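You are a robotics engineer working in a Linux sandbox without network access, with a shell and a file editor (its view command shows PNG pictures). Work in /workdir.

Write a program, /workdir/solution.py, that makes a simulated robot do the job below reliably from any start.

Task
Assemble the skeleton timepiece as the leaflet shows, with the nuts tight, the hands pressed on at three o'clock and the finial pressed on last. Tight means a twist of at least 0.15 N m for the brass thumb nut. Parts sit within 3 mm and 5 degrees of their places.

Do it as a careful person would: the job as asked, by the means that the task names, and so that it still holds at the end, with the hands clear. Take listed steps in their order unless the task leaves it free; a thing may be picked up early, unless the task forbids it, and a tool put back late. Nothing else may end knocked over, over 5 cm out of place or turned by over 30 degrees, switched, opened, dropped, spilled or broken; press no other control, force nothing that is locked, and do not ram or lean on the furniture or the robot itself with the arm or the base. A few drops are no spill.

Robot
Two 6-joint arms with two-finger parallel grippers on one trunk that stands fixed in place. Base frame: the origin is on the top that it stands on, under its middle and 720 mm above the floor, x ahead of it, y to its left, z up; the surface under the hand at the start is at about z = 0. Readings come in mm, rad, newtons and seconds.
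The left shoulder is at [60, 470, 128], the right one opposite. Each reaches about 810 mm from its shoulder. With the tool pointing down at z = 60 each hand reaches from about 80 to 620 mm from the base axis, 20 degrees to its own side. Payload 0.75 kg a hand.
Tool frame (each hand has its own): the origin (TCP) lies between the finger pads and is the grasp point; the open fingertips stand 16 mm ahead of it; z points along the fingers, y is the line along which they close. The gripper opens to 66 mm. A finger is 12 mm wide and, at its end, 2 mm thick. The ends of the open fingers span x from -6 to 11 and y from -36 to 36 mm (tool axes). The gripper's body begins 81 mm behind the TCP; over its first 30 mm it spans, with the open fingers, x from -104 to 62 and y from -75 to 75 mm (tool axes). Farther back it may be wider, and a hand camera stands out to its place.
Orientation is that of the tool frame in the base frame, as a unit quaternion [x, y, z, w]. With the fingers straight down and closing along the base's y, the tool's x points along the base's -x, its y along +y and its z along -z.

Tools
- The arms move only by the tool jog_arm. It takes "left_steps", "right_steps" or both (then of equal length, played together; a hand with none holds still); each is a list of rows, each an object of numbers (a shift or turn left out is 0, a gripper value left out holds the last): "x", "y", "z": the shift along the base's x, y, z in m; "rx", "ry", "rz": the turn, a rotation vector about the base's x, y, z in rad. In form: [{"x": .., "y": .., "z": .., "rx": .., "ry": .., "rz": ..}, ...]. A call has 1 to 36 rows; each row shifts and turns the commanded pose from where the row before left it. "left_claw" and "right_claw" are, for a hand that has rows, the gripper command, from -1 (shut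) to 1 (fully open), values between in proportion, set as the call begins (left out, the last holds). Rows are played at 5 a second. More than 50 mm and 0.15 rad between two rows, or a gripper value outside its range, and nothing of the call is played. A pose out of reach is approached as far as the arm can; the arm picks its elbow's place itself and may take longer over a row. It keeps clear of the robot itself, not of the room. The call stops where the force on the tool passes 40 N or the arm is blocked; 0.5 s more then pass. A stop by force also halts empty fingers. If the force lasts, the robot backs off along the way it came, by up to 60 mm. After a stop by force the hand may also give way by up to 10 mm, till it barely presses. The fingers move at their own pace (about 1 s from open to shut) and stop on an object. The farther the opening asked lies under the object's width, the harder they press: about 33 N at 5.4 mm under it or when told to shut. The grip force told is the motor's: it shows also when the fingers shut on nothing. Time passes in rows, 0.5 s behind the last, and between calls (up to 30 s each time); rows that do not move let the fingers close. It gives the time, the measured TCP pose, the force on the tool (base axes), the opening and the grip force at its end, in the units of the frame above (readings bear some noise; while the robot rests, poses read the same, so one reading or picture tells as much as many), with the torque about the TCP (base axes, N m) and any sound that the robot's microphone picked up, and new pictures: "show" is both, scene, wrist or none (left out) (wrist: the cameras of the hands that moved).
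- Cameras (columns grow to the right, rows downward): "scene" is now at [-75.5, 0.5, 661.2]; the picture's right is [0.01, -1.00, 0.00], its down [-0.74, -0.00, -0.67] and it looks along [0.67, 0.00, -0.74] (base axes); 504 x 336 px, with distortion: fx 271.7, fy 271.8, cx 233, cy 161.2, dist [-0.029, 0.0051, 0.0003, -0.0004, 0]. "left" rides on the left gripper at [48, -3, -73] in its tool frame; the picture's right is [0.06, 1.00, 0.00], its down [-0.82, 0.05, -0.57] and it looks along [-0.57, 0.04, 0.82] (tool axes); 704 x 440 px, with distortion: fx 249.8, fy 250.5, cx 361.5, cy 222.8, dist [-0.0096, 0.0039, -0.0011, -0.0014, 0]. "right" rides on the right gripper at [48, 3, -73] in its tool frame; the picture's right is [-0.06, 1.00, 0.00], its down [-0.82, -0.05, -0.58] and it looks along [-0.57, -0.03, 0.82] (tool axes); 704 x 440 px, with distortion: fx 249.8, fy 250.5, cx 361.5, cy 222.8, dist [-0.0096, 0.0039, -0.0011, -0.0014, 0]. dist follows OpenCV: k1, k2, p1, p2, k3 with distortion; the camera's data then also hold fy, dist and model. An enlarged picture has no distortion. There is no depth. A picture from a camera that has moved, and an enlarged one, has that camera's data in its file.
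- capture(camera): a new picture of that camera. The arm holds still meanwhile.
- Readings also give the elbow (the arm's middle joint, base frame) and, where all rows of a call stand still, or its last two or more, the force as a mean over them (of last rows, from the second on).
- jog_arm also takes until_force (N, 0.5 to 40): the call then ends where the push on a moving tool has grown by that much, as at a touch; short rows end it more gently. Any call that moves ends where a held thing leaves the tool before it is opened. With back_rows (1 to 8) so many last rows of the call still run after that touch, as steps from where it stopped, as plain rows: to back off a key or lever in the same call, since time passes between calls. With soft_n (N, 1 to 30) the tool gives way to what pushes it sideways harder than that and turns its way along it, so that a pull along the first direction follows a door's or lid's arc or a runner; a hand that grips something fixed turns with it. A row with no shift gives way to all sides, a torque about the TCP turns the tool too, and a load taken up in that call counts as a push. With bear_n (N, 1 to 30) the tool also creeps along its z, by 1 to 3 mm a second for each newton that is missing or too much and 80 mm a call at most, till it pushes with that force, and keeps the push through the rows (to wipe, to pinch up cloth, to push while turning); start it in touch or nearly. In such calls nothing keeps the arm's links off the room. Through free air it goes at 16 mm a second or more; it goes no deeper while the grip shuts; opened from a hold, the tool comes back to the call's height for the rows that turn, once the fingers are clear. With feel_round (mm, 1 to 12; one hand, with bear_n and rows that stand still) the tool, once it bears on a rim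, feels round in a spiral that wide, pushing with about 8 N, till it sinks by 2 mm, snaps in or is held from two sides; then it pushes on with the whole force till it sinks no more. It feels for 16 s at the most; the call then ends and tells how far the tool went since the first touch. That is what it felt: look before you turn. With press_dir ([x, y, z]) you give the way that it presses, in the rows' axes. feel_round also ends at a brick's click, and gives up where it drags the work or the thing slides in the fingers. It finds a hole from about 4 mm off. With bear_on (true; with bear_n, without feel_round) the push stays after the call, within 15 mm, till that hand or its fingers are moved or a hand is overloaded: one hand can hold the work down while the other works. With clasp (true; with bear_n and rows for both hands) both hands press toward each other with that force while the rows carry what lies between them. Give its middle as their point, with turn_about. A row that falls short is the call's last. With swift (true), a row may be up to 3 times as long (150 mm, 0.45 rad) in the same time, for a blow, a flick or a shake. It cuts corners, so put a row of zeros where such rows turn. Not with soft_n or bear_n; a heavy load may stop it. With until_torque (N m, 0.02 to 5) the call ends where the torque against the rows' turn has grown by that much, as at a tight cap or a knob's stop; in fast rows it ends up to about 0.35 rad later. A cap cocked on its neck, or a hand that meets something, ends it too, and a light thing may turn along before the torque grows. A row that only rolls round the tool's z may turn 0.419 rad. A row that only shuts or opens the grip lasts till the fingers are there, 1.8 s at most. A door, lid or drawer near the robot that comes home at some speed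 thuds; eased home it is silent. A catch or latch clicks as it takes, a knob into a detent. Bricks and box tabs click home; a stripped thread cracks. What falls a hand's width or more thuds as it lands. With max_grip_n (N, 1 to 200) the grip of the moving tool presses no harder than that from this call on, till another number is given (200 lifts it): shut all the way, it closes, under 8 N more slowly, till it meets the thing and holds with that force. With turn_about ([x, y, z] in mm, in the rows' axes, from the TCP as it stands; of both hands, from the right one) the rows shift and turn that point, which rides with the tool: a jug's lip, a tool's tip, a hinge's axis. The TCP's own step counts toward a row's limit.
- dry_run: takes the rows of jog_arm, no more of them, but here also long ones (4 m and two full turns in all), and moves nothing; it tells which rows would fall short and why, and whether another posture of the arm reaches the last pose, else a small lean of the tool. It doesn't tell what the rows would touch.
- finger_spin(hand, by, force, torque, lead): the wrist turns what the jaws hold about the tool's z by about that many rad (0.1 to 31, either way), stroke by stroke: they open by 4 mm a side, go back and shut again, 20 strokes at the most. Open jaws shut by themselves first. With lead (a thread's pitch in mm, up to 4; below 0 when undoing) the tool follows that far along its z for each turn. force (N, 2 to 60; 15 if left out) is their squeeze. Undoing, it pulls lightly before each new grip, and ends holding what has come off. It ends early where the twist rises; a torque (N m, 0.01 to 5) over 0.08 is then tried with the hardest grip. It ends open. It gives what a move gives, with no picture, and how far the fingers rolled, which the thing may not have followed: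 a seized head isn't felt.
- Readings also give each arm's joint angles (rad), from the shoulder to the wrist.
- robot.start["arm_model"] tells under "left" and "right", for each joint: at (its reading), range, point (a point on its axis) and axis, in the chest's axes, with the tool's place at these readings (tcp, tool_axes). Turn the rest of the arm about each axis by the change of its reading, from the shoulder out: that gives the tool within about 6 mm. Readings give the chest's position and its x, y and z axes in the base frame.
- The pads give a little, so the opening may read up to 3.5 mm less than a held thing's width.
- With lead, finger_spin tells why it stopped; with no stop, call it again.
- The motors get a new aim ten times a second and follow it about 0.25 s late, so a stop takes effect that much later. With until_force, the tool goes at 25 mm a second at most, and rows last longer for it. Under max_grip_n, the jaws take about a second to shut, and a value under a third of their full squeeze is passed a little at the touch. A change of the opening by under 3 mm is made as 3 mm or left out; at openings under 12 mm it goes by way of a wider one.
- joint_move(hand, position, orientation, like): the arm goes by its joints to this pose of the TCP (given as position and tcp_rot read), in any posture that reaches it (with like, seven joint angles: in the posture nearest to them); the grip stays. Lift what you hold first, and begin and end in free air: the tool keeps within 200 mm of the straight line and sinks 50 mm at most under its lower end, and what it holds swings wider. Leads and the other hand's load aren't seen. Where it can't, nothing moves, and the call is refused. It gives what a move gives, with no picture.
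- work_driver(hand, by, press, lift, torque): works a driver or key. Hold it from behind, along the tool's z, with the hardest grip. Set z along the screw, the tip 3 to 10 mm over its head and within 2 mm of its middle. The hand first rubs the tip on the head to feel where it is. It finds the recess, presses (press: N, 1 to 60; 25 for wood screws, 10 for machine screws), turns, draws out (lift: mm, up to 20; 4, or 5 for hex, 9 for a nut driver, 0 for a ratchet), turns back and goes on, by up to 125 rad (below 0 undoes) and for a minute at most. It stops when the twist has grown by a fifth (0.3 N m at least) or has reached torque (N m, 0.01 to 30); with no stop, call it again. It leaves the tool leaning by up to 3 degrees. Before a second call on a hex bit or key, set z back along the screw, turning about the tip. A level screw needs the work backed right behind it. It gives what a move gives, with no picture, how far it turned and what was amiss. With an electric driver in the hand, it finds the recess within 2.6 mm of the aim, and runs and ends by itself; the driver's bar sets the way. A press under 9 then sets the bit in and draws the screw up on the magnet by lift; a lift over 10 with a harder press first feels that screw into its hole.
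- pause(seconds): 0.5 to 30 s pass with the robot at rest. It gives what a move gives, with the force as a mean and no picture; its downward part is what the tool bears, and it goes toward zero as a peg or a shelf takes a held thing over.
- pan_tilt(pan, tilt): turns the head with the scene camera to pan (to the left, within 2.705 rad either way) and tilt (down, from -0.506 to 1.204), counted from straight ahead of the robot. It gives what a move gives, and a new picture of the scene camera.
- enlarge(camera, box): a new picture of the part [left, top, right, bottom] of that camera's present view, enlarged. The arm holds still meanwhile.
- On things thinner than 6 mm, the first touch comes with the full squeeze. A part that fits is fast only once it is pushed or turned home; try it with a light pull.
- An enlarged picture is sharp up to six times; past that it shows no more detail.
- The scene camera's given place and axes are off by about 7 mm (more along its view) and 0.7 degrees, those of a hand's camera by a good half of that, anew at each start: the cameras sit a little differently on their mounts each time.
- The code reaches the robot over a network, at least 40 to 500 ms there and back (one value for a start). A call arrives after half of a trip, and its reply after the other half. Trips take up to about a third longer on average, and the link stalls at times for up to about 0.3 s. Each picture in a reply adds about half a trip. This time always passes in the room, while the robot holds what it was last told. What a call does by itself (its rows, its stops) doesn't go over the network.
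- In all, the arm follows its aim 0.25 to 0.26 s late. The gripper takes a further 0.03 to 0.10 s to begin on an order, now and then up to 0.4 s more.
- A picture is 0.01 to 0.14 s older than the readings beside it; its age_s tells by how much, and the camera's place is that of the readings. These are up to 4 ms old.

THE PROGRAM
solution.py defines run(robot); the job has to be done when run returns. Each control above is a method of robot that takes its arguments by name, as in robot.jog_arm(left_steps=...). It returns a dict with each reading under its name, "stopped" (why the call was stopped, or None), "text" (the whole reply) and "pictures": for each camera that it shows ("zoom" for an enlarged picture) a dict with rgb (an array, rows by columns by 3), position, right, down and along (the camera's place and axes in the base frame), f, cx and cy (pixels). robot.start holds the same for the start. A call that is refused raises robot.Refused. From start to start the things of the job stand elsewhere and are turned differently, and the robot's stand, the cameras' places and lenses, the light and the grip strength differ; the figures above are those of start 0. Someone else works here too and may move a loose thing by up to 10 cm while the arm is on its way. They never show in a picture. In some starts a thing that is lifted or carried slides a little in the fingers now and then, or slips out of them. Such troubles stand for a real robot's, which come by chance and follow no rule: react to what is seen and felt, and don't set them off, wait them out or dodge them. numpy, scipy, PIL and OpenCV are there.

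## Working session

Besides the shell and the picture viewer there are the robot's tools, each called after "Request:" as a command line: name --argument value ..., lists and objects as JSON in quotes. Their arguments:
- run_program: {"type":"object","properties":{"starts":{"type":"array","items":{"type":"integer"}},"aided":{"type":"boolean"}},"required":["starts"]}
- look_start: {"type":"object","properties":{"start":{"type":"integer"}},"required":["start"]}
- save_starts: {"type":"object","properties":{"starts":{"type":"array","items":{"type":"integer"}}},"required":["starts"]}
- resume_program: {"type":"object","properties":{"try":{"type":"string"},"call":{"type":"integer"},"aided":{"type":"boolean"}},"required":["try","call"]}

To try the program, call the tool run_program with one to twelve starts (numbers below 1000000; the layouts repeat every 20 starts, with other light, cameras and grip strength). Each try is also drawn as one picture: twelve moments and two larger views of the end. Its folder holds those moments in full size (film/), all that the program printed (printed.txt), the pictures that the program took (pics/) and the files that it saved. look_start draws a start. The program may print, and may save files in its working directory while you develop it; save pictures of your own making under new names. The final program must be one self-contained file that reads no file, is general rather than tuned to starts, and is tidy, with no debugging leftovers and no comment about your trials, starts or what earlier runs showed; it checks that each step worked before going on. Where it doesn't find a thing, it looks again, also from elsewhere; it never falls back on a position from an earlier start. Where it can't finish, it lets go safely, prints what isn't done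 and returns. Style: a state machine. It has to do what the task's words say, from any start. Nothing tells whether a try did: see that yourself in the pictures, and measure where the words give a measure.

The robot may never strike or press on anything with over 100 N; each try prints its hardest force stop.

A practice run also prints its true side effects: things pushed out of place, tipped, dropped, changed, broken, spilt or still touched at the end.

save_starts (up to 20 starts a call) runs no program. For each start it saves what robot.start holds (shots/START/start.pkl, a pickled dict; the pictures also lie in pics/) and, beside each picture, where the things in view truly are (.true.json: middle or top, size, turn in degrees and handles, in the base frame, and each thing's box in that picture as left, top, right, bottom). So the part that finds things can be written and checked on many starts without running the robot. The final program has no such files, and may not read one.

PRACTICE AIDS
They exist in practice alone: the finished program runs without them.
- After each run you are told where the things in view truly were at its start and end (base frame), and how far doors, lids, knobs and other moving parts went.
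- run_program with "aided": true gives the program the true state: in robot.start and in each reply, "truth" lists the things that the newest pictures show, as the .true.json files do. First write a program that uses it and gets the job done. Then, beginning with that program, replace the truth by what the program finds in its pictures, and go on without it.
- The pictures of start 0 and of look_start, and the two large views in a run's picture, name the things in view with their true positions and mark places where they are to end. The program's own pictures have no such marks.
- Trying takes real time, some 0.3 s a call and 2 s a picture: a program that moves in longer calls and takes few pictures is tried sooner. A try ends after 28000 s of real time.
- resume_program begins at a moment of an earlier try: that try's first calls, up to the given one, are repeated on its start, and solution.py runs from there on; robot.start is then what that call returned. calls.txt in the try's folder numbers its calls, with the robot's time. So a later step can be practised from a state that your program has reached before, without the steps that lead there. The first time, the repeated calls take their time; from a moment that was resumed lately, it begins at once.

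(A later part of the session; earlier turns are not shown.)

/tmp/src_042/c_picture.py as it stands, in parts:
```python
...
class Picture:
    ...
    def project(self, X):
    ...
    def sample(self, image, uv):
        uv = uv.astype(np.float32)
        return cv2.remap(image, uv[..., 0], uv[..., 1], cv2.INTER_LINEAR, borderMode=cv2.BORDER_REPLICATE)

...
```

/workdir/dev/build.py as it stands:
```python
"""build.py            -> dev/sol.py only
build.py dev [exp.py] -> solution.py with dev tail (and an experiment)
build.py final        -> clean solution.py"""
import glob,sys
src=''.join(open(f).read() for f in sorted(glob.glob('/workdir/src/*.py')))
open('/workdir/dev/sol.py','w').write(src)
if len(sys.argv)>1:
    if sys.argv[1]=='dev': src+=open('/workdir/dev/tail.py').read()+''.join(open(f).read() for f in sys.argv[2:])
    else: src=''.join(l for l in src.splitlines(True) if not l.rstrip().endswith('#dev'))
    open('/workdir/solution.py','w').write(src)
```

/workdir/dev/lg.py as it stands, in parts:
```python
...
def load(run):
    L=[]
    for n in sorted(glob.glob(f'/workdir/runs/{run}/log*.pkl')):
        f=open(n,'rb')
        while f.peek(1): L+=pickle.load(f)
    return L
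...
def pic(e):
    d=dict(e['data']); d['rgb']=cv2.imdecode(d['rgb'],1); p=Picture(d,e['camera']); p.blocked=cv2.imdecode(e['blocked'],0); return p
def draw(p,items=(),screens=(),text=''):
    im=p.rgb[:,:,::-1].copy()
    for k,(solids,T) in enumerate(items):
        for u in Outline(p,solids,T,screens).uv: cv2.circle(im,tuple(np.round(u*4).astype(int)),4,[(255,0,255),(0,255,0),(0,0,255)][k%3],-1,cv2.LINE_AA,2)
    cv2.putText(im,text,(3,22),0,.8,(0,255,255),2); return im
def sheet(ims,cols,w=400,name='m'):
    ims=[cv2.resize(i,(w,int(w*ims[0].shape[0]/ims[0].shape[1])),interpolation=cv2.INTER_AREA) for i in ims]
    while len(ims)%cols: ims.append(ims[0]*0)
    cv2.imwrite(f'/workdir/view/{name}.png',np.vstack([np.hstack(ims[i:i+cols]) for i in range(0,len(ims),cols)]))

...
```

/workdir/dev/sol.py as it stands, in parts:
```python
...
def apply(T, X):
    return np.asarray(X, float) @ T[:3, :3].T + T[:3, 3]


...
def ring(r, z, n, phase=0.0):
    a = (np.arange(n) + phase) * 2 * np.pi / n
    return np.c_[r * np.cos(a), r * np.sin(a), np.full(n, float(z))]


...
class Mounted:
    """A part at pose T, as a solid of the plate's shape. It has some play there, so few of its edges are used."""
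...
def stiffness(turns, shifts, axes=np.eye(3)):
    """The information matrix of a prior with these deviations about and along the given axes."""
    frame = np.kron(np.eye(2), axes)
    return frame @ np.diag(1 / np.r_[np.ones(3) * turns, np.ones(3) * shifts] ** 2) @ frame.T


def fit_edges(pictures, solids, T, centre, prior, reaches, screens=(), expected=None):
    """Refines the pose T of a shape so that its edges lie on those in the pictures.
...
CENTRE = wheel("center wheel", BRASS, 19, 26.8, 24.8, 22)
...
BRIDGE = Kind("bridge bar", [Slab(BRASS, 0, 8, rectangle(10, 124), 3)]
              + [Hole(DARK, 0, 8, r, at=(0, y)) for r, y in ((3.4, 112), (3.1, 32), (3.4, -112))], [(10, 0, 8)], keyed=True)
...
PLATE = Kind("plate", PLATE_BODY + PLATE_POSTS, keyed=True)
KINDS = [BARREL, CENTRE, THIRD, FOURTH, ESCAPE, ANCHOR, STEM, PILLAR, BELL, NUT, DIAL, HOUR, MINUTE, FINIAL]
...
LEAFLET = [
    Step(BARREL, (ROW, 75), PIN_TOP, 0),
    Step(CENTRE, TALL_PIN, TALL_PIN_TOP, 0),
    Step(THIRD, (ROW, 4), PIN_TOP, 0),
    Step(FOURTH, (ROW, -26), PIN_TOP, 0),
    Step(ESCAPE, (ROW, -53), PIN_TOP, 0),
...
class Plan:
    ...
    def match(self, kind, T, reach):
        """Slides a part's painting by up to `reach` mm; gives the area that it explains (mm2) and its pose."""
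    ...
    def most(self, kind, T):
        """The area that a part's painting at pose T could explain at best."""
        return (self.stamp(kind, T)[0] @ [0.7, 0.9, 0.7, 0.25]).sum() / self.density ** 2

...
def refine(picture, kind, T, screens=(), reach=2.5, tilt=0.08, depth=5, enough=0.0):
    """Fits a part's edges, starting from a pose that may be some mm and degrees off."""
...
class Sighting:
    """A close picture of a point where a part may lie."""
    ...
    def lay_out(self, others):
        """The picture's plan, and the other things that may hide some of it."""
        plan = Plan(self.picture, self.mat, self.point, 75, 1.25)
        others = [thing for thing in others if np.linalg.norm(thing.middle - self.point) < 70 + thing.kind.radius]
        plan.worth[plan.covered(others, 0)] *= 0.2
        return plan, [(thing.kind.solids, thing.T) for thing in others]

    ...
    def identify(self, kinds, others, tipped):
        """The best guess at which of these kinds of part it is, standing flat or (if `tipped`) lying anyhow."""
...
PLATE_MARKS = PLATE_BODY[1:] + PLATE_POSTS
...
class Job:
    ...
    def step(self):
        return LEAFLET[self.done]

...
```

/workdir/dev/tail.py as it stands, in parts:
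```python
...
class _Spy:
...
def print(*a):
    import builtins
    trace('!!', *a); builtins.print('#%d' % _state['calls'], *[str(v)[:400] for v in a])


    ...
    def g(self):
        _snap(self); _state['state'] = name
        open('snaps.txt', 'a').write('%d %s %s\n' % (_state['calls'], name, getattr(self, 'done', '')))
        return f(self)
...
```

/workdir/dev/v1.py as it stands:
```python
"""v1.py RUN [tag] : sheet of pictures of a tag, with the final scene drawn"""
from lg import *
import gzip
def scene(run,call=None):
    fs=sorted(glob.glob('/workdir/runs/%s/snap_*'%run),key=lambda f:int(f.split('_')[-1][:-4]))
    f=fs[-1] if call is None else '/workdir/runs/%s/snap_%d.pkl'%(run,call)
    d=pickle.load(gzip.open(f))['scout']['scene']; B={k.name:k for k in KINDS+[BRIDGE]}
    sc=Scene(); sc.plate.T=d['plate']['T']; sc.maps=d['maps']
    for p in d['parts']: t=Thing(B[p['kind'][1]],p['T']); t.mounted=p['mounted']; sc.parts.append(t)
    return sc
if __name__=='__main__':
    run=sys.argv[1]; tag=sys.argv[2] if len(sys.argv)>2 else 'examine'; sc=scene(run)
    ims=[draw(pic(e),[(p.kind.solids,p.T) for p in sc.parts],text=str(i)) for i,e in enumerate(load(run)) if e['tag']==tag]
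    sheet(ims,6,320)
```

```bash
cd /workdir && for r in runs/043_start*; do echo "--- $r"; grep -E "strokes|wring|stroke " $r/trace.txt | awk '/strokes/{printf "\n%s %s %s %s: ", $1,$3,$4,$5} /stroke /{printf "S(h%.1f t%.1f) ", $3,$5} /wring/{printf "%s%s ", $3, ($5=="0.19"?"":"s")}'; echo; done
```

```text
--- runs/043_start21

#605 left 0.00 27: S(h6.0 t0.8) S(h5.2 t1.6) S(h4.1 t2.4) S(h3.6 t3.2) S(h2.8 t4.1) S(h2.2 t4.9) S(h1.3 t5.7) 0.04 0.04 0.06 0.04 0.05 0.01 0.01 0.04 -0.01 0.04 0.03 0.02 0.05 0.01 -0.00 0.08 0.04 0.03 0.03 0.08 0.05 0.08 0.03 0.03 0.04 0.04 0.05 0.02s 0.07s 0.07s 0.20 0.16s 0.17s 0.16s 0.19s 0.22s 0.20s 
#758 right 0.00 27: S(h5.7 t0.8) S(h5.0 t1.6) S(h4.2 t2.4) S(h3.1 t3.2) S(h2.5 t4.1) S(h1.9 t4.9) S(h1.1 t5.7) 0.04 -0.01 0.02 0.06 0.04 0.05 0.05 0.06 0.10 0.11 0.04 0.06 0.10 0.02 0.04 0.07 0.04 0.02 -0.02 0.06 0.03 0.04 0.10 0.06 -0.06 0.17 0.11s 0.26 0.21s 0.24s 0.28s 
#886 right 20.00 13: S(h4.6 t0.4) S(h4.4 t0.8) S(h4.2 t1.1) S(h3.7 t1.5) S(h3.5 t1.9) S(h3.0 t2.2) S(h2.4 t2.6) S(h2.0 t3.0) S(h2.0 t3.4) S(h1.2 t3.8) S(h1.0 t4.1) S(h0.7 t4.5) S(h0.2 t4.9) S(h-0.2 t5.2) S(h-0.5 t5.6) -0.07 -0.01 -0.05 -0.04 0.04 0.02 0.01 -0.06 -0.02 -0.03 -0.03 0.04 0.04s 0.09s 0.01s -0.08 0.06 0.18 0.17s 0.11s 0.26 0.19s 0.21s 
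--- runs/043_start22

#534 left 0.00 26: S(h5.0 t0.8) S(h4.1 t1.6) S(h3.3 t2.3) S(h2.7 t3.1) S(h1.9 t3.9) S(h1.3 t4.7) S(h0.5 t5.5) S(h-0.2 t5.8) 0.06 0.06 0.04 0.00 0.05 0.07 0.09 0.05 0.05 0.04 0.06 0.05 0.06 0.07 0.08 0.02 0.15 0.19s 0.15s 0.19s 0.16s 0.21s 0.16s 0.21s 0.17s 0.24s 
#675 right 0.00 26: S(h5.4 t0.8) S(h4.5 t1.6) S(h4.1 t2.3) S(h3.1 t3.1) S(h2.4 t3.9) S(h1.9 t4.7) S(h0.9 t5.5) S(h0.3 t5.8) 0.00 0.00 0.05 0.01 0.04 0.06 0.03 0.00 0.02 -0.01 0.05 0.04 0.02 0.04 0.00 0.06 0.14 0.09s 0.25 0.23s 0.26s 
#796 right 30.00 13: S(h4.5 t0.4) S(h4.1 t0.8) S(h3.9 t1.1) S(h3.5 t1.5) S(h3.2 t1.9) S(h2.8 t2.2) S(h2.4 t2.6) S(h2.1 t3.0) S(h1.7 t3.4) S(h1.2 t3.8) S(h0.8 t4.1) S(h0.6 t4.5) S(h0.1 t4.9) S(h-0.1 t5.2) S(h-0.8 t5.6) -0.05 -0.09 -0.07 -0.11 -0.00 -0.07 -0.02 -0.00 0.01 -0.04 -0.09 -0.08 0.01s 0.05s -0.02s -0.07 0.04 0.12 0.24 0.22s 0.25s 
--- runs/043_start24

--- runs/043_start30

#631 left 0.00 27: S(h5.7 t0.8) S(h4.8 t1.6) S(h4.0 t2.4) S(h3.1 t3.2) S(h2.7 t4.1) S(h1.6 t4.9) S(h0.8 t5.7) 0.02 0.07 0.06 0.02 0.04 0.06 -0.01 0.02 0.02 -0.00 0.03 0.04 0.05 0.04 0.07 0.17 0.10s -0.00 0.19 0.12s 0.12s 0.19s 0.17s 0.18s 0.22s 0.23s 0.25s 
#764 right 0.00 27: S(h6.5 t0.8) S(h5.5 t1.6) S(h4.6 t2.4) S(h3.9 t3.2) S(h3.2 t4.1) S(h2.5 t4.9) S(h1.7 t5.7) 0.01 0.04 0.02 0.07 0.05 0.02 0.03 0.03 -0.00 0.01 -0.00 0.03 0.05 0.05 0.03 0.08 0.05 0.04 0.02 0.03 0.04 0.03 0.04 0.06 -0.02 0.12 0.18 0.24s 0.25s 0.18s 
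#979 right 20.00 13: S(h6.5 t0.4) S(h6.2 t0.8) S(h5.7 t1.1) S(h5.4 t1.5) S(h4.9 t1.9) S(h4.8 t2.2) S(h4.2 t2.6) S(h3.8 t3.0) S(h3.3 t3.4) S(h3.0 t3.8) S(h2.8 t4.1) S(h2.4 t4.5) S(h1.6 t4.9) S(h1.8 t5.2) S(h1.1 t5.6) -0.07 0.00 0.00 -0.04 -0.07 -0.02 -0.02 0.02 -0.01 0.04 -0.02 0.05 -0.00s -0.02s -0.05s 0.05 0.17 0.13s 0.12s 0.24 0.33s 0.21s 
--- runs/043_start32

#693 left 0.00 26: S(h6.8 t0.8) S(h5.8 t1.6) S(h4.9 t2.3) S(h4.4 t3.1) S(h3.7 t3.9) S(h2.7 t4.7) S(h2.0 t5.5) S(h1.0 t5.8) 0.06 0.04 0.04 0.01 0.02 0.04 0.04 0.06 0.04 0.03 0.02 0.01 -0.04 0.02 0.04 0.03 0.07 0.13 0.10s 0.21 0.16s 0.25s 
#872 right 0.00 26: S(h4.4 t0.8) S(h3.6 t1.6) S(h3.3 t2.3) S(h2.4 t3.1) S(h1.6 t3.9) S(h0.8 t4.7) S(h0.2 t5.5) S(h-0.7 t5.8) 0.03 0.03 0.02 0.02 0.01 0.02 0.03 0.04 0.05 0.01 0.01 -0.01 0.09 -0.01 -0.08 0.15 0.15s 0.20s 0.15s 0.16s 0.21s 0.14s 0.16s 0.15s 0.11s 0.04 -0.03 0.17 0.21s 0.21s 
#1007 right 40.00 12: S(h3.3 t0.3) S(h3.3 t0.7) S(h2.8 t1.0) S(h2.4 t1.4) S(h2.4 t1.7) S(h1.7 t2.1) S(h1.7 t2.4) S(h0.9 t2.8) S(h0.7 t3.1) S(h0.1 t3.4) S(h-0.1 t3.8) S(h-0.3 t4.1) S(h-0.9 t4.5) S(h-1.5 t4.8) S(h-1.8 t5.2) S(h-2.0 t5.5) S(h-2.5 t5.8) 0.26 0.19s 0.18s 
--- runs/043_start33

--- runs/043_start36

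#563 left 0.00 27: S(h6.0 t0.8) S(h5.1 t1.6) S(h4.2 t2.4) S(h3.6 t3.2) S(h2.7 t4.1) S(h1.8 t4.9) S(h1.5 t5.7) 0.08 0.04 0.04 0.06 0.01 0.05 0.01 0.05 0.08 0.08 0.06 0.06 0.01 0.04 0.04 0.08 0.04 0.06 0.01 0.04 0.03 0.05 0.08 0.09 0.06 0.14 0.13s 0.16s 0.16s 0.17s 0.13s 0.18s 0.19s 0.19s 0.17s 0.21s 0.23s 
#718 right 0.00 27: S(h5.8 t0.8) S(h4.9 t1.6) S(h4.4 t2.4) S(h3.7 t3.2) S(h2.6 t4.1) S(h1.6 t4.9) S(h1.0 t5.7) -0.00 0.04 0.01 0.02 0.01 0.03 0.02 0.01 -0.03 -0.02 0.04 0.00 0.01 -0.00 0.03 0.03 -0.03 0.03 0.06 0.07 0.07 0.12 0.21 0.20s 0.21s 
#834 right 20.00 13: S(h5.8 t0.4) S(h5.6 t0.8) S(h5.0 t1.1) S(h5.0 t1.5) S(h4.2 t1.9) S(h3.5 t2.2) S(h3.8 t2.6) S(h2.9 t3.0) S(h3.1 t3.4) S(h2.7 t3.8) S(h2.2 t4.1) S(h1.5 t4.5) S(h1.1 t4.9) S(h1.1 t5.2) S(h0.4 t5.6) -0.04 -0.05 -0.03 -0.05 -0.06 -0.02 -0.02 0.01 -0.09 -0.00 -0.03 0.05 -0.00s 0.09s 0.06s -0.02 -0.00 0.01 0.16 0.18s 0.18s 0.19s 0.21s 0.20s 0.19s 
--- runs/043_start37

#612 left 0.00 27: S(h5.4 t0.8) S(h4.7 t1.6) S(h3.9 t2.4) S(h2.9 t3.2) S(h2.6 t4.1) S(h1.6 t4.9) S(h0.9 t5.7) 0.05 0.02 0.07 0.07 0.03 0.04 0.01 0.00 0.04 0.01 -0.01 -0.00 0.01 0.02 0.01 -0.01 0.03 0.03 0.02 0.01 0.01 0.09 0.05 -0.08 0.09 0.24 0.21s 0.28s 
#749 right 0.00 26: S(h6.0 t0.8) S(h4.8 t1.6) S(h4.2 t2.3) S(h3.2 t3.1) S(h2.7 t3.9) S(h1.9 t4.7) S(h1.2 t5.5) S(h0.2 t5.8) 0.05 0.07 0.05 0.04 0.03 0.05 0.05 0.03 0.01 0.05 0.02 0.05 0.04 -0.02 0.10 0.07 0.10 0.16 0.13s 0.11s 0.35 0.27s 0.31s 
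#894 right 20.00 12: S(h4.7 t0.3) S(h4.7 t0.7) S(h4.4 t1.0) S(h3.9 t1.4) S(h3.6 t1.7) S(h3.4 t2.1) S(h2.9 t2.4) S(h2.8 t2.8) S(h2.3 t3.1) S(h2.0 t3.4) S(h1.7 t3.8) S(h1.3 t4.1) S(h0.8 t4.5) S(h0.5 t4.8) S(h0.1 t5.2) S(h-0.3 t5.5) S(h-0.3 t5.8) -0.01 -0.05 -0.06 -0.03 -0.01 -0.09 -0.01 -0.05 -0.04 -0.01 0.07 -0.02s -0.02s -0.01s -0.06 -0.01 -0.04 -0.00 0.01 0.04 0.16 0.10s 0.31 0.33s 0.30s 
```

```bash
cd /workdir; grep wring runs/043_start22/trace.txt | sed -n 14,50p | cut -c1-140
```

```text
#609 wring 0.07 step 0.19 [8.3 -8.8 2.4] 21.80 [([396.0, 118.0, 95.0], 75.0, 0)]
#610 wring 0.08 step 0.19 [5.3 -3.6 -2.3] 21.80 [([396.0, 118.0, 95.0], 67.0, 0)]
#611 wring 0.02 step 0.19 [3.2 -1.3 -2.5] 21.10 [([396.0, 118.0, 95.0], 67.0, 0)]
#612 wring 0.15 step 0.19 [8.8 -7.8 1.7] 20.70 [([396.0, 118.0, 95.0], 63.0, 0)]
#613 wring 0.19 step 0.01 [4.9 -3.8 -1.8] 20.70 [([396.0, 118.0, 95.0], 62.0, 0)]
#614 wring 0.15 step 0.01 [5.4 -4.8 -1.8] 20.70 [([396.0, 118.0, 95.0], 61.0, 0)]
#615 wring 0.19 step 0.01 [4.6 -4.7 -2.3] 20.70 [([396.0, 118.0, 95.0], 60.0, 0)]
#616 wring 0.16 step 0.01 [7.4 -6.6 -0.4] 20.70 [([396.0, 118.0, 95.0], 59.0, 0)]
#617 wring 0.21 step 0.01 [7.5 -7.1 -0.3] 20.70 [([396.0, 118.0, 95.0], 59.0, 0)]
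#618 wring 0.16 step 0.01 [8.4 -6.4 -0.9] 20.70 [([396.0, 118.0, 95.0], 58.0, 0)]
#627 wring 0.21 step 0.03 [-3.4 2.4 -1. ] 21.50 [([396.0, 118.0, 95.0], 57.0, 0)]
#628 wring 0.17 step 0.01 [-3. 3. 0.2] 21.50 [([396.0, 118.0, 95.0], 56.0, 0)]
#629 wring 0.24 step 0.01 [-3.3 3. 0.2] 21.50 [([396.0, 118.0, 95.0], 55.0, 0)]
#732 wring 0.00 step 0.19 [-8.8 -7.5 -0.7] 20.40 [([396.0, -106.0, 96.0], 136.0, 0)]
#733 wring 0.00 step 0.19 [-5.5 -3.6 0.6] 20.40 [([396.0, -106.0, 96.0], 125.0, 0)]
#734 wring 0.05 step 0.19 [-4. -2.8 1.3] 20.40 [([396.0, -106.0, 96.0], 114.0, 0)]
#735 wring 0.01 step 0.19 [-8.3 -6. 0.3] 20.40 [([396.0, -106.0, 96.0], 103.0, 0)]
#736 wring 0.04 step 0.19 [-5.9 -4.8 1. ] 20.40 [([396.0, -106.0, 96.0], 92.0, 0)]
#737 wring 0.06 step 0.19 [-6.1 -4.1 1.2] 20.40 [([396.0, -106.0, 96.0], 81.0, 0)]
#738 wring 0.03 step 0.19 [-3.4 -2.7 1.6] 20.40 [([396.0, -106.0, 96.0], 70.0, 0)]
#739 wring 0.00 step 0.19 [-3.2 -2. 0. ] 20.40 [([396.0, -106.0, 96.0], 60.0, 0)]
#740 wring 0.02 step 0.19 [-1.3 0.1 0.5] 20.40 [([396.0, -106.0, 96.0], 49.0, 0)]
#741 wring -0.01 step 0.19 [0.6 2.7 1.5] 20.40 [([396.0, -106.0, 96.0], 38.0, 0)]
#742 wring 0.05 step 0.19 [1.6 1.3 1.5] 20.40 [([396.0, -106.0, 96.0], 27.0, 0)]
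#743 wring 0.04 step 0.19 [0.9 3.2 2.1] 20.40 [([396.0, -106.0, 96.0], 16.0, 0)]
#744 wring 0.02 step 0.19 [9.1 8.9 7.7] 20.40 [([396.0, -106.0, 96.0], 5.0, 0)]
#745 wring 0.04 step 0.19 [14.1 15.9 1. ] 20.40 [([396.0, -106.0, 96.0], -6.0, 0)]
#746 wring 0.00 step 0.19 [11.4 12.9 0. ] 20.40 [([396.0, -106.0, 96.0], -16.0, 0)]
#747 wring 0.06 step 0.19 [11.8 12. 1. ] 20.40 [([396.0, -106.0, 95.0], -27.0, 0)]
#748 wring 0.14 step 0.19 [12. 11.7 -1.1] 20.40 [([396.0, -106.0, 95.0], -38.0, 0)]
#749 wring 0.09 step 0.01 [10.7 11. -0.4] 20.40 [([396.0, -106.0, 95.0], -39.0, 0)]
#750 wring 0.25 step 0.19 [10.4 10.6 -0.3] 20.40 [([396.0, -106.0, 95.0], -48.0, 0)]
#751 wring 0.23 step 0.01 [11.1 11.3 0.5] 20.40 [([396.0, -106.0, 95.0], -49.0, 0)]
#752 wring 0.26 step 0.01 [11.4 11.3 -0.2] 20.70 [([396.0, -106.0, 95.0], -49.0, 0)]
#894 wring -0.05 step 0.19 [11.8 7.2 0. ] 20.40 [([456.0, -51.0, 95.0], -56.0, 0)]
#895 wring -0.09 step 0.19 [12. 7.4 -0.4] 20.40 [([456.0, -51.0, 95.0], -67.0, 0)]
#896 wring -0.07 step 0.19 [12.1 7.9 0.5] 20.40 [([456.0, -51.0, 95.0], -78.0, 0)]
```

```bash
cd /workdir && ls runs/043_start22; cat runs/043_start22/printed.txt | head -30; ls runs/043_start22/film | head -20
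```

```text
calls.pkl
calls.txt
film
film.png
log00.pkl
log01.pkl
pics
printed.txt
snap_1004.pkl
snap_1025.pkl
snap_1040.pkl
snap_1051.pkl
snap_1090.pkl
snap_1100.pkl
snap_1117.pkl
snap_1136.pkl
snap_129.pkl
snap_143.pkl
snap_161.pkl
snap_171.pkl
snap_193.pkl
snap_203.pkl
snap_223.pkl
snap_234.pkl
snap_250.pkl
snap_262.pkl
snap_282.pkl
snap_295.pkl
snap_317.pkl
snap_329.pkl
snap_351.pkl
snap_362.pkl
snap_382.pkl
snap_396.pkl
snap_416.pkl
snap_429.pkl
snap_449.pkl
snap_464.pkl
snap_494.pkl
snap_509.pkl
snap_530.pkl
snap_634.pkl
snap_646.pkl
snap_671.pkl
snap_757.pkl
snap_767.pkl
snap_792.pkl
snap_925.pkl
snap_935.pkl
snap_957.pkl
snap_968.pkl
snap_991.pkl
snaps.txt
solution.py
trace.txt
#1141 calls 1141 robot time 1610.1 wall 4990 cpu 140
00_0s.png
01_53s.png
02_103s.png
03_164s.png
04_257s.png
05_405s.png
06_564s.png
07_731s.png
08_902s.png
09_1114s.png
10_1374s.png
11_1610s.png
```

```bash
cd /workdir && grep -v -E "reach|find|held|offset|plate" runs/043_start33/trace.txt | cut -c1-170 | head -60; cat dev/lg.py; cat dev/t4.py
```

```text
#30 friction [4.7 14.9 6.2 1.9 3. 4. ]
#57 friction [5.4 10.2 10.2 2.1 2.1 4.7]
#132 hunch mainspring barrel [537.2 370.3 29.7] 19.75 0.73 0.67 [([543.0, 368.0, 29.0], 54.0, 20)]
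#135 hunch clock face [418.1 -397.5 12. ] 21.52 0.81 0.80 [([418.0, -400.0, 12.0], 128.0, 21)]
#151 missing ['center wheel'] 17
#151 == mainspring barrel left final cost 0.37 pitch 10 h 24.33 from [537.2 370.3 29.7] 20 to [394.8 76. 36. ] 0
#167 shut 10.80 11.50 [0.3 0.3 0.9] [-3.3 0.1 2.6]
#169 !! aim lost [-0. 0. -0.1 -0. 0. 0. ]
#183 check 0.92 [-0.3 -0.1 -0.8] [-0. -0. 0.] [([396.0, 75.0, 58.0], -17.0, 0)]
#258 hunch center wheel [370.9 409. 20.6] 39.37 0.75 0.00 [([377.0, 408.0, 20.0], 168.0, 39)]
#262 hunch center wheel [371.6 408.8 19.4] 41.93 0.62 0.00 [([377.0, 408.0, 20.0], 168.0, 39)]
#270 hunch center wheel [371. 409. 20.4] 39.33 0.72 0.00 [([377.0, 408.0, 20.0], 168.0, 39)]
#272 hunch center wheel [370.7 409.1 20.5] 39.37 0.72 0.00 [([377.0, 408.0, 20.0], 168.0, 39)]
#424 hunch center wheel [371.2 408.7 20.6] 39.37 0.73 0.00 [([377.0, 408.0, 20.0], 168.0, 39)]
#428 hunch center wheel [371.6 408.8 19.7] 42.00 0.62 0.00 [([377.0, 408.0, 20.0], 168.0, 39)]
#436 hunch center wheel [370.9 409.2 20.4] 39.32 0.72 0.00 [([377.0, 408.0, 20.0], 168.0, 39)]
#438 hunch center wheel [371. 409. 20.2] 39.37 0.72 0.00 [([377.0, 408.0, 20.0], 168.0, 39)]
#522 !! not done: center wheel, third wheel, fourth wheel, escape wheel, pallet anchor, bell stem, brass pillar, brass pillar, steel bell, bridge bar, brass thumb nut, br
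#522 !! calls 522 robot time 775.20 wall 1363 cpu 141
import sys; sys.path.insert(0,'/workdir/dev')
import os; os.environ["OPENBLAS_NUM_THREADS"]="1"
from sol import *
import pickle,time,glob
np.set_printoptions(suppress=True,linewidth=170,precision=2)
def load(run):
    L=[]
    for n in sorted(glob.glob(f'/workdir/runs/{run}/log*.pkl')):
        f=open(n,'rb')
        while f.peek(1): L+=pickle.load(f)
    return L
def calls(run): return pickle.load(open(f'/workdir/runs/{run}/calls.pkl','rb'))
def pic(e):
    d=dict(e['data']); d['rgb']=cv2.imdecode(d['rgb'],1); p=Picture(d,e['camera']); p.blocked=cv2.imdecode(e['blocked'],0); return p
def draw(p,items=(),screens=(),text=''):
    im=p.rgb[:,:,::-1].copy()
    for k,(solids,T) in enumerate(items):
        for u in Outline(p,solids,T,screens).uv: cv2.circle(im,tuple(np.round(u*4).astype(int)),4,[(255,0,255),(0,255,0),(0,0,255)][k%3],-1,cv2.LINE_AA,2)
    cv2.putText(im,text,(3,22),0,.8,(0,255,255),2); return im
def sheet(ims,cols,w=400,name='m'):
    ims=[cv2.resize(i,(w,int(w*ims[0].shape[0]/ims[0].shape[1])),interpolation=cv2.INTER_AREA) for i in ims]
    while len(ims)%cols: ims.append(ims[0]*0)
    cv2.imwrite(f'/workdir/view/{name}.png',np.vstack([np.hstack(ims[i:i+cols]) for i in range(0,len(ims),cols)]))

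def plate_true(s):
    s%=20
    return pose([368 if s==18 else 418,-50 if s in(4,11) else 50 if s in(12,15) else 0,36])
from v1 import *
NAME={'short hour pointer':'hour hand','long minute pointer':'minute hand','brass finial':'finial'}
def truths(L):
    out=[]
    for e in L:
        for t in e['truth'] or []:
            n=NAME.get(t['name'],t['name'])
            if n in [k.name for k in KINDS+[BRIDGE]] and not any(o[0]==n and np.linalg.norm(o[1]-t['centre'])<3 for o in out): out.append((n,np.array(t['centre']),t['tilt'],t['yaw']))
    return out
if __name__=='__main__':
  for d in sorted(glob.glob('/workdir/runs/%s_start*'%sys.argv[1])):
    run=d.split('/')[-1]; L=load(run); T=truths(L); sc=scene(run); print('==',run,sc.plate.T[:3,3],np.degrees(heading(sc.plate.T[:3,0])).round(2))
    used=set(); errs=[]
    for p in sc.parts:
        k=p.kind; m=p.middle
        i=min(range(len(T)),key=lambda i:np.linalg.norm(T[i][1]-m)); t=T[i]; tilt=np.degrees(angle(p.T[:3,2],EZ))
        if k.reversible: tilt=min(tilt,180-tilt); tt=min(t[2],180-t[2])
        else: tt=t[2]
        if t[0]!=k.name or np.linalg.norm(t[1]-m)>8 or abs(tilt-tt)>6: print('  BAD',k.name,m.round(),round(tilt),'true',t)
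        else: errs.append(np.r_[m-t[1],m[1]])
        if t[0]==k.name: used.add(i)
    errs=np.array(errs); print('  missed',[T[i] for i in range(len(T)) if i not in used])
    for s in (1,-1): e=errs[errs[:,3]*s>0,:3]; print('  err mean',np.mean(e,0),'sd',np.std(e,0))
```

```bash
cd /workdir && python dev/build.py && cd dev && cat > c1.py <<'E'
from lg import *
L=load('043_start33')
es=[e for e in L if 250<=e['call']<=259]
for e in es: print(e['call'],e['tag'],e['side'],e['mat'], None if e['X'] is None else e['X'].mean(0))
cl=[e for e in es if e['tag']=='close_look']
ims=[]
other=cl[-1]
for e in cl[:-1]:
    s=Sighting(pic(e),e['mat'],e['X'].mean(0)); g=s.identify([CENTRE],[],True)
    if not g: continue
    print(e['call'],g.trust,apply(g.T,CENTRE.centre))
    ims.append(draw(s.picture,[(CENTRE.solids,g.T)],text=str(e['call'])))
    if g.trust>0.5:
        o=Sighting(pic(other),other['mat'],other['X'].mean(0)); plan,_=o.lay_out([])
        f=refine(o.picture,CENTRE,g.T,[],7,0.06); print('  second',f.support,apply(f.T,CENTRE.centre), apply(f.T,CENTRE.corners)[:,2].min(), plan.match(CENTRE,f.T,1)[0]/plan.most(CENTRE,f.T)/CENTRE.vividness)
        ims.append(draw(o.picture,[(CENTRE.solids,g.T),(CENTRE.solids,f.T)],text=str(other['call'])))
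sheet(ims,3,600)
E
python c1.py
```

```text
250 close_look left [145. 180. 205.] [292.7  93.   24. ]
252 sweep left [132. 166. 191.] None
254 sweep left [138. 173. 197.] None
256 close_look left [138. 173. 197.] [376.51 407.98  24.  ]
258 close_look left [138. 173. 197.] [370.86 409.03  20.61]
256 0.7446610485442051 [370.87 409.04  20.57]
  second 0.8317218817167077 [372.13 409.29  21.01] 0.2532581214046812 0.15521447689958967
```

View /workdir/view/m.png

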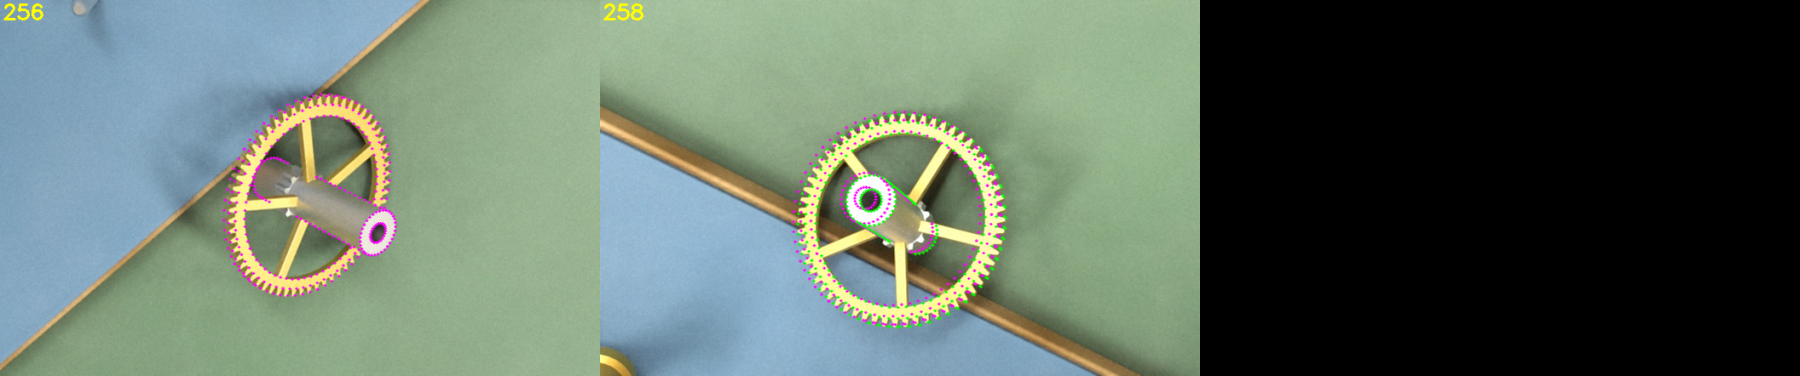

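```bash
cd /workdir/dev && cat >> c1.py <<'E'
p=o.picture; uv=p.project(apply(f.T,ring(23.4,19,24))); print(p.sample(p.rgb.astype(np.float32),uv).astype(int).tolist())
E
python c1.py | tail -1; cat ../src/c_picture.py; cat b4.py
```

```text
[[[253, 253, 164]], [[251, 251, 175]], [[252, 253, 185]], [[254, 254, 186]], [[253, 253, 189]], [[254, 254, 177]], [[254, 253, 172]], [[253, 254, 182]], [[254, 255, 179]], [[254, 254, 167]], [[253, 252, 164]], [[252, 253, 156]], [[254, 254, 152]], [[254, 254, 154]], [[254, 254, 153]], [[254, 254, 155]], [[253, 253, 160]], [[252, 251, 154]], [[254, 254, 160]], [[253, 254, 159]], [[254, 255, 153]], [[254, 255, 152]], [[249, 247, 137]], [[254, 254, 156]]]
# ---------------------------------------------------------------- pictures

class Picture:
    """A picture with its lens and the best known pose of its camera."""

    def __init__(self, data, camera):
        self.rgb = np.asarray(data["rgb"])
        self.camera = camera
        self.f = np.array([data["f"], data.get("fy", data["f"])], float)
        self.centre = np.array([data["cx"], data["cy"]], float)
        self.dist = data.get("dist")
        self.size = np.array(self.rgb.shape[1::-1])
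        self.blocked = np.zeros(self.rgb.shape[:2], np.uint8)
        self.slopes = {}

    @cached_property
    def tone(self):
        return cv2.GaussianBlur(np.sqrt(self.rgb.astype(np.float32) + 12) * 20, (0, 0), 0.9)

    @property
    def eye(self):
        return self.camera[:3, 3]

    def project(self, X):
        X = (np.asarray(X, float) - self.eye) @ self.camera[:3, :3]
        depth = np.maximum(X[..., 2], 1.0)
        x, y = X[..., 0] / depth, X[..., 1] / depth
        if self.dist is not None:
            k1, k2, p1, p2 = self.dist[:4]
            r = np.minimum(x * x + y * y, 4.0)
            k = 1 + k1 * r + k2 * r * r
            x, y = x * k + 2 * p1 * x * y + p2 * (r + 2 * x * x), y * k + p1 * (r + 2 * y * y) + 2 * p2 * x * y
        return np.stack([x, y], -1) * self.f + self.centre

    def rays(self, uv):
        xy = (np.atleast_2d(uv).astype(float) - self.centre) / self.f
        if self.dist is not None:
            xy = cv2.undistortPoints(xy[:, None], np.eye(3), np.array(self.dist, float))[:, 0]
        return unit(np.c_[xy, np.ones(len(xy))] @ self.camera[:3, :3].T)

    def on_level(self, uv, z):
        rays = self.rays(uv)
        return self.eye + rays * ((z - self.eye[2]) / np.minimum(rays[:, 2], -0.05))[:, None]

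    def scale(self, point):
        """Pixels per mm at a point."""
        return self.f[0] / max((point - self.eye) @ self.camera[:3, 2], 10.0)

    def shows(self, uv, border=3):
        inside = ((uv > border) & (uv < self.size - 1 - border)).all(-1)
        index = np.clip(np.round(uv), 0, self.size - 1).astype(int)
        return inside & (self.blocked[index[..., 1], index[..., 0]] == 0)

    def covers(self, corners, point, margin):
        """Whether a point is seen within so many mm of a convex body."""
        hull = cv2.convexHull(self.project(corners).astype(np.float32))
        return cv2.pointPolygonTest(hull, tuple(self.project(point)), True) > -margin * self.scale(point)

    def block(self, corners):
        """Leaves out the part of the picture that a convex body covers."""
        hull = cv2.convexHull(np.clip(self.project(corners), -2e4, 2e4).astype(np.int32))
        cv2.fillConvexPoly(self.blocked, hull, 1)

    def sample(self, image, uv):
        uv = uv.astype(np.float32)
        return cv2.remap(image, uv[..., 0], uv[..., 1], cv2.INTER_LINEAR, borderMode=cv2.BORDER_REPLICATE)

    def slope(self, step):
        """Edge directions (as doubled angles, saturating with contrast) at 1 / step of the size."""
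        if step not in self.slopes:
            small = cv2.GaussianBlur(self.tone, (0, 0), 0.6 * step)[::step, ::step]
            gx, gy = (cv2.Sobel(small, cv2.CV_32F, i, 1 - i, scale=0.125) for i in (1, 0))
            c, s = (gx * gx - gy * gy).sum(2), 2 * (gx * gy).sum(2)
            power = np.hypot(c, s) + 1e-6
            gain = (self.blocked[::step, ::step] == 0) / (np.sqrt(power) * (np.sqrt(power) + 5))
            self.slopes[step] = np.dstack([c * gain, s * gain]).astype(np.float32)
        return self.slopes[step]

    def nearest_edges(self, uv, normals, reach):
        """For each point, the offset along its normal to the likeliest edge, and that edge's strength."""
        k = np.arange(-reach - 1.5, reach + 1.51, 0.5)
        line = uv[:, None] + k[None, :, None] * normals[:, None]
        side = 1.2 * normals[:, None, ::-1] * [-1, 1]
        before, middle, after = (self.sample(self.tone, line + o * side) for o in (-1, 0, 1))
        profile = (before + middle + after) / 3
        g = np.linalg.norm(profile[:, 2:] - profile[:, :-2], axis=2)
        askew = np.linalg.norm(after - before, axis=2)[:, 2:-2] / 2.4
        k, inner = k[2:-2], g[:, 1:-1]
        peak = (inner >= g[:, :-2]) & (inner >= g[:, 2:]) & (askew < 0.8 * inner)
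        merit = np.where(peak, inner / (inner + 12) * np.exp(-0.5 * (k / (0.7 * reach)) ** 2), 0)
        i, j = np.arange(len(uv)), merit.argmax(1)
        a, b, c = g[i, j], g[i, j + 1], g[i, j + 2]
        offset = k[j] + np.clip(0.25 * (a - c) / np.minimum(a - 2 * b + c, -1e-6), -0.3, 0.3)
        return offset, np.where(merit[i, j] > 0, b, 0)


class Outline:
    """The edges that a shape at pose T should show in one picture."""

    def __init__(self, picture, solids, T, screens=()):
        X, tangents, firm = visible_edges(solids, T, picture.eye)
        X, tangents = apply(T, X), tangents @ T[:3, :3].T
        uv = picture.project(X)
        seen = picture.shows(uv)
        for other, where in screens:
            seen[seen] = ~hidden(other, where, X[seen], picture.eye, 0.8)
        self.X, self.uv, self.firm = X[seen], uv[seen], firm[seen]
        along = unit(picture.project(self.X + 0.05 * tangents[seen]) - self.uv)
        self.normals = along[:, ::-1] * [-1, 1]
        self.picture = picture

    def best_shift(self, reach, step):
        """The shift in pixels, within reach, that lays the outline on edges, and how well it does."""
        if len(self.uv) < 8:
            return np.zeros(2), -1.0
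        field = self.picture.slope(step)
        n = int(np.ceil(reach / step))
        field = cv2.copyMakeBorder(field, n + 1, n + 1, n + 1, n + 1, cv2.BORDER_CONSTANT)
        doubled = np.c_[self.normals[:, 0] ** 2 - self.normals[:, 1] ** 2, 2 * self.normals.prod(1)].astype(np.float32)
        total = np.zeros((2 * n + 1, 2 * n + 1), np.float32)
        for (u, v), d in zip(np.round(self.uv / step).astype(int) + 1, doubled):
            total += field[v:v + 2 * n + 1, u:u + 2 * n + 1] @ d
        v, u = np.unravel_index(total.argmax(), total.shape)
        return (np.array([u, v]) - n) * float(step), float(total[v, u]) / (len(self.uv) + 10)

    def measure(self, reach, pivot):
        """Offsets to the picture's edges (pixels), their weights, and their rates under a twist."""
        picture = self.picture
        if len(self.uv) == 0:
            return np.zeros(0), np.zeros(0), np.zeros((0, 6))
        offset, strength = picture.nearest_edges(self.uv, self.normals, reach)
        weight = np.where(strength > 2.5, strength / (strength + 6), 0)
        rate = np.stack([((picture.project(self.X + 0.01 * e) - self.uv) * self.normals).sum(1) * 100
                         for e in (EX, EY, EZ)], 1)
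        return offset, weight, np.c_[cross(self.X - pivot, rate), rate]


class Fit:
    """A shape's pose as fitted to edges, the share of its outline that met one, and its information matrix."""

    def __init__(self, T, support, information, pivot, count):
        self.T, self.support, self.information, self.pivot, self.count = T, support, information, pivot, count


def stiffness(turns, shifts, axes=np.eye(3)):
    """The information matrix of a prior with these deviations about and along the given axes."""
    frame = np.kron(np.eye(2), axes)
    return frame @ np.diag(1 / np.r_[np.ones(3) * turns, np.ones(3) * shifts] ** 2) @ frame.T


def fit_edges(pictures, solids, T, centre, prior, reaches, screens=(), expected=None):
    """Refines the pose T of a shape so that its edges lie on those in the pictures.

    `centre` is the point of the shape that it turns about, `prior` holds it near the
    pose `expected`, and `reaches` lists how far edges are sought in each round (pixels).
    """
    expected = T if expected is None else expected
    for reach in reaches:
        pivot = apply(T, centre)
        outlines = [Outline(picture, solids, T, screens) for picture in pictures]
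        offset, weight, J = (np.concatenate(m) for m in zip(*[outline.measure(reach, pivot) for outline in outlines]))
        error = np.r_[rotvec(T[:3, :3] @ expected[:3, :3].T), pivot - apply(expected, centre)]
        twist = np.zeros(6)
        for spread in (max(reach / 2, 0.8), max(reach / 4, 0.6), max(reach / 6, 0.5)):
            w = weight / (1 + ((J @ twist - offset) / spread) ** 2) ** 2 / (1 + spread ** 2)
            information = J.T @ (J * w[:, None])
            twist = np.linalg.solve(information + prior, J.T @ (w * offset) - prior @ error)
        T = moved(T, twist, pivot)
    met = (weight > 0) * np.exp(-0.5 * (J @ twist - offset) ** 2)
    due = np.where(np.concatenate([outline.firm for outline in outlines]), 1, 0.35)
    return Fit(T, float(met @ due / (due @ due + 5)), information, apply(T, centre), len(offset))


def seek_edges(picture, solids, guesses, centre, prior, reach, screens=(), keep=3, expected=None, enough=0.7):
    """Slides each guessed pose across the view by up to `reach` mm, and refines the best few.

    A fit with less than `enough` support is tried again a little nearer and farther.
    """
    scale = picture.scale(apply(guesses[0], centre))
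    step = int(np.clip(round(0.35 * scale), 1, 4))
    ranked = []
    for T in guesses:
        shift, merit = Outline(picture, solids, T, screens).best_shift(reach * scale, step)
        point = apply(T, centre)
        ray = picture.rays(picture.project(point) + shift)[0]
        ranked.append((merit, pose(picture.eye + ray * np.linalg.norm(point - picture.eye) - point) @ T))
    ranked.sort(key=lambda item: -item[0])
    reaches = (2 + 1.5 * step, 2 + step, 3, 2, 2)
    fits = [fit_edges([picture], solids, T, centre, prior, reaches, screens, expected) for _, T in ranked[:keep]]
    best = max(fits, key=lambda fit: fit.support)
    if best.support >= enough:
        return best
    guesses = [pose((best.pivot - picture.eye) * share) @ best.T for share in (-0.036, -0.024, -0.012, 0.012, 0.024, 0.036)]
    other = seek_edges(picture, solids, guesses, centre, prior, 1.5, screens, 3, expected, 0)
    return other if other.support > best.support + 0.05 else best


from lg import *
mounted=[Mounted(s.kind.solids,s.seat) for s in LEAFLET[:10]]
step=LEAFLET[10]
D=pickle.load(open('/tmp/b3.pkl','rb')); shape=PLATE_BODY+PLATE_POSTS+mounted; ims=[]
for run in ('042_start26','043_start36','043_start37','043_start24'):
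    e=D[run][0]; p=pic(e); P=plate_true(int(run.split('start')[1])); Tb=e['marks'][0][1]; scr=[(BRIDGE.solids,Tb)]
    t=[t for t in e['truth'] if 'bridge' in t['name']][0]; true=np.array(t['centre'])+[0,32,-4]-apply(P,step.tip)
    away=unit(apply(P,step.tip)-p.eye); R=[]
    print(run,[(t['name'][:5],t['centre']) for t in e['truth'] if 'stem' in t['name'] or 'barrel' in t['name']],'model-true',apply(Tb,BRIDGE.centre)-t['centre'])
    for d in np.arange(-9,10,3):
        f=seek_edges(p,shape,[pose(away*d)@P],step.tip,stiffness(0.02,4),12,scr,1,P,0)
        R.append(f); print('   ',d,round(f.support,2),f.count,np.round(apply(inv(f.T),apply(Tb,step.mouth))-step.tip-true,1))
    f=max(R,key=lambda f:f.support); ims.append(draw(p,[(BRIDGE.solids,Tb),(shape,f.T)],text=run))
sheet(ims,2,900)
```

```bash
cd /workdir/dev && cat > b5.py <<'E'
from lg import *
B={k.name:k for k in KINDS+[BRIDGE,PLATE]}
R={}
for run in sys.argv[1:]:
    L=load(run); snaps=[(int(l.split()[0]),int(l.split()[2])) for l in open(f'/workdir/runs/{run}/snaps.txt')]
    seen={}
    for e in L:
        M=e.get('marks',[])
        if e['tag']!='sight' or len(M)<2: continue
        done=[d for c,d in snaps if c<=e['call']][-1]; step=LEAFLET[done]
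        seen[done]=seen.get(done,0)+1
        if seen[done] not in (2,3): continue
        mounted=[Mounted(s.kind.solids,s.seat) for s in LEAFLET[:done]]
        p=pic(e); P=M[1][1]; scr=[(B[M[0][0]].solids,M[0][1])]
        fs=[fit_edges([p],shape+mounted,P,step.tip,stiffness(0.01,2),(4,3,2,2),scr) for shape in (PLATE_MARKS,PLATE.solids)]
        R.setdefault(done,[]).append(np.r_[fs[0].support,fs[1].support,fs[1].count-fs[0].count,apply(fs[1].T,step.tip)-apply(fs[0].T,step.tip)])
for d in sorted(R):
    r=np.array(R[d]); print(d,LEAFLET[d].kind.name[:10].ljust(10),len(r),'support',r[:,:2].mean(0),'min',r[:,:2].min(0),'n+',r[:,2].mean().round(),'diff',r[:,3:].mean(0),'sd',r[:,3:].std(0))
E
python b5.py 043_start21 043_start22 043_start30 043_start36 043_start32
```

```text
0 mainspring 10 support [0.79 0.78] min [0.75 0.75] n+ 27.0 diff [-0.    0.01 -0.05] sd [0.04 0.02 0.08]
1 center whe 10 support [0.83 0.83] min [0.75 0.79] n+ 36.0 diff [ 0.11 -0.04 -0.2 ] sd [0.12 0.06 0.12]
2 third whee 10 support [0.84 0.85] min [0.78 0.8 ] n+ 22.0 diff [ 0.   -0.01 -0.07] sd [0.01 0.01 0.03]
3 fourth whe 10 support [0.84 0.84] min [0.77 0.77] n+ 18.0 diff [ 0.01 -0.01 -0.03] sd [0.01 0.02 0.03]
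4 escape whe 10 support [0.85 0.86] min [0.8  0.83] n+ 26.0 diff [ 0.03 -0.02 -0.02] sd [0.05 0.04 0.04]
5 pallet anc 10 support [0.79 0.78] min [0.68 0.64] n+ 26.0 diff [ 0.01 -0.   -0.07] sd [0.01 0.01 0.05]
6 bell stem  10 support [0.92 0.91] min [0.86 0.87] n+ 22.0 diff [ 0.   -0.03 -0.09] sd [0.04 0.03 0.06]
7 brass pill 10 support [0.82 0.83] min [0.78 0.76] n+ 26.0 diff [ 0.03 -0.01 -0.09] sd [0.02 0.01 0.06]
8 brass pill 10 support [0.87 0.83] min [0.81 0.8 ] n+ 41.0 diff [ 0.04  0.1  -0.07] sd [0.07 0.12 0.05]
9 steel bell 10 support [0.87 0.83] min [0.71 0.65] n+ 16.0 diff [ 0.06  0.   -0.15] sd [0.05 0.08 0.15]
10 bridge bar 10 support [0.91 0.89] min [0.9  0.78] n+ 29.0 diff [ 0.1  -0.16 -0.1 ] sd [0.1  0.15 0.04]
11 brass thum 10 support [0.73 0.67] min [0.68 0.63] n+ 60.0 diff [-0.01 -0.01 -0.04] sd [0.02 0.06 0.05]
12 brass thum 10 support [0.92 0.84] min [0.9  0.79] n+ 54.0 diff [ 0.02  0.22 -0.04] sd [0.03 0.14 0.04]
13 brass thum 10 support [0.85 0.78] min [0.35 0.35] n+ 10.0 diff [ 0.01 -0.05 -0.12] sd [0.03 0.11 0.16]
14 clock face 10 support [0.91 0.85] min [0.73 0.76] n+ 25.0 diff [ 0.08  0.05 -0.15] sd [0.13 0.17 0.23]
15 hour hand  10 support [0.93 0.88] min [0.78 0.75] n+ 29.0 diff [ 0.07  0.04 -0.16] sd [0.13 0.06 0.17]
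16 minute han 8 support [0.87 0.86] min [0.67 0.69] n+ 16.0 diff [ 0.01  0.01 -0.07] sd [0.02 0.02 0.11]
17 finial     8 support [0.99 0.9 ] min [0.97 0.83] n+ 40.0 diff [ 0.05  0.01 -0.04] sd [0.07 0.04 0.12]
```

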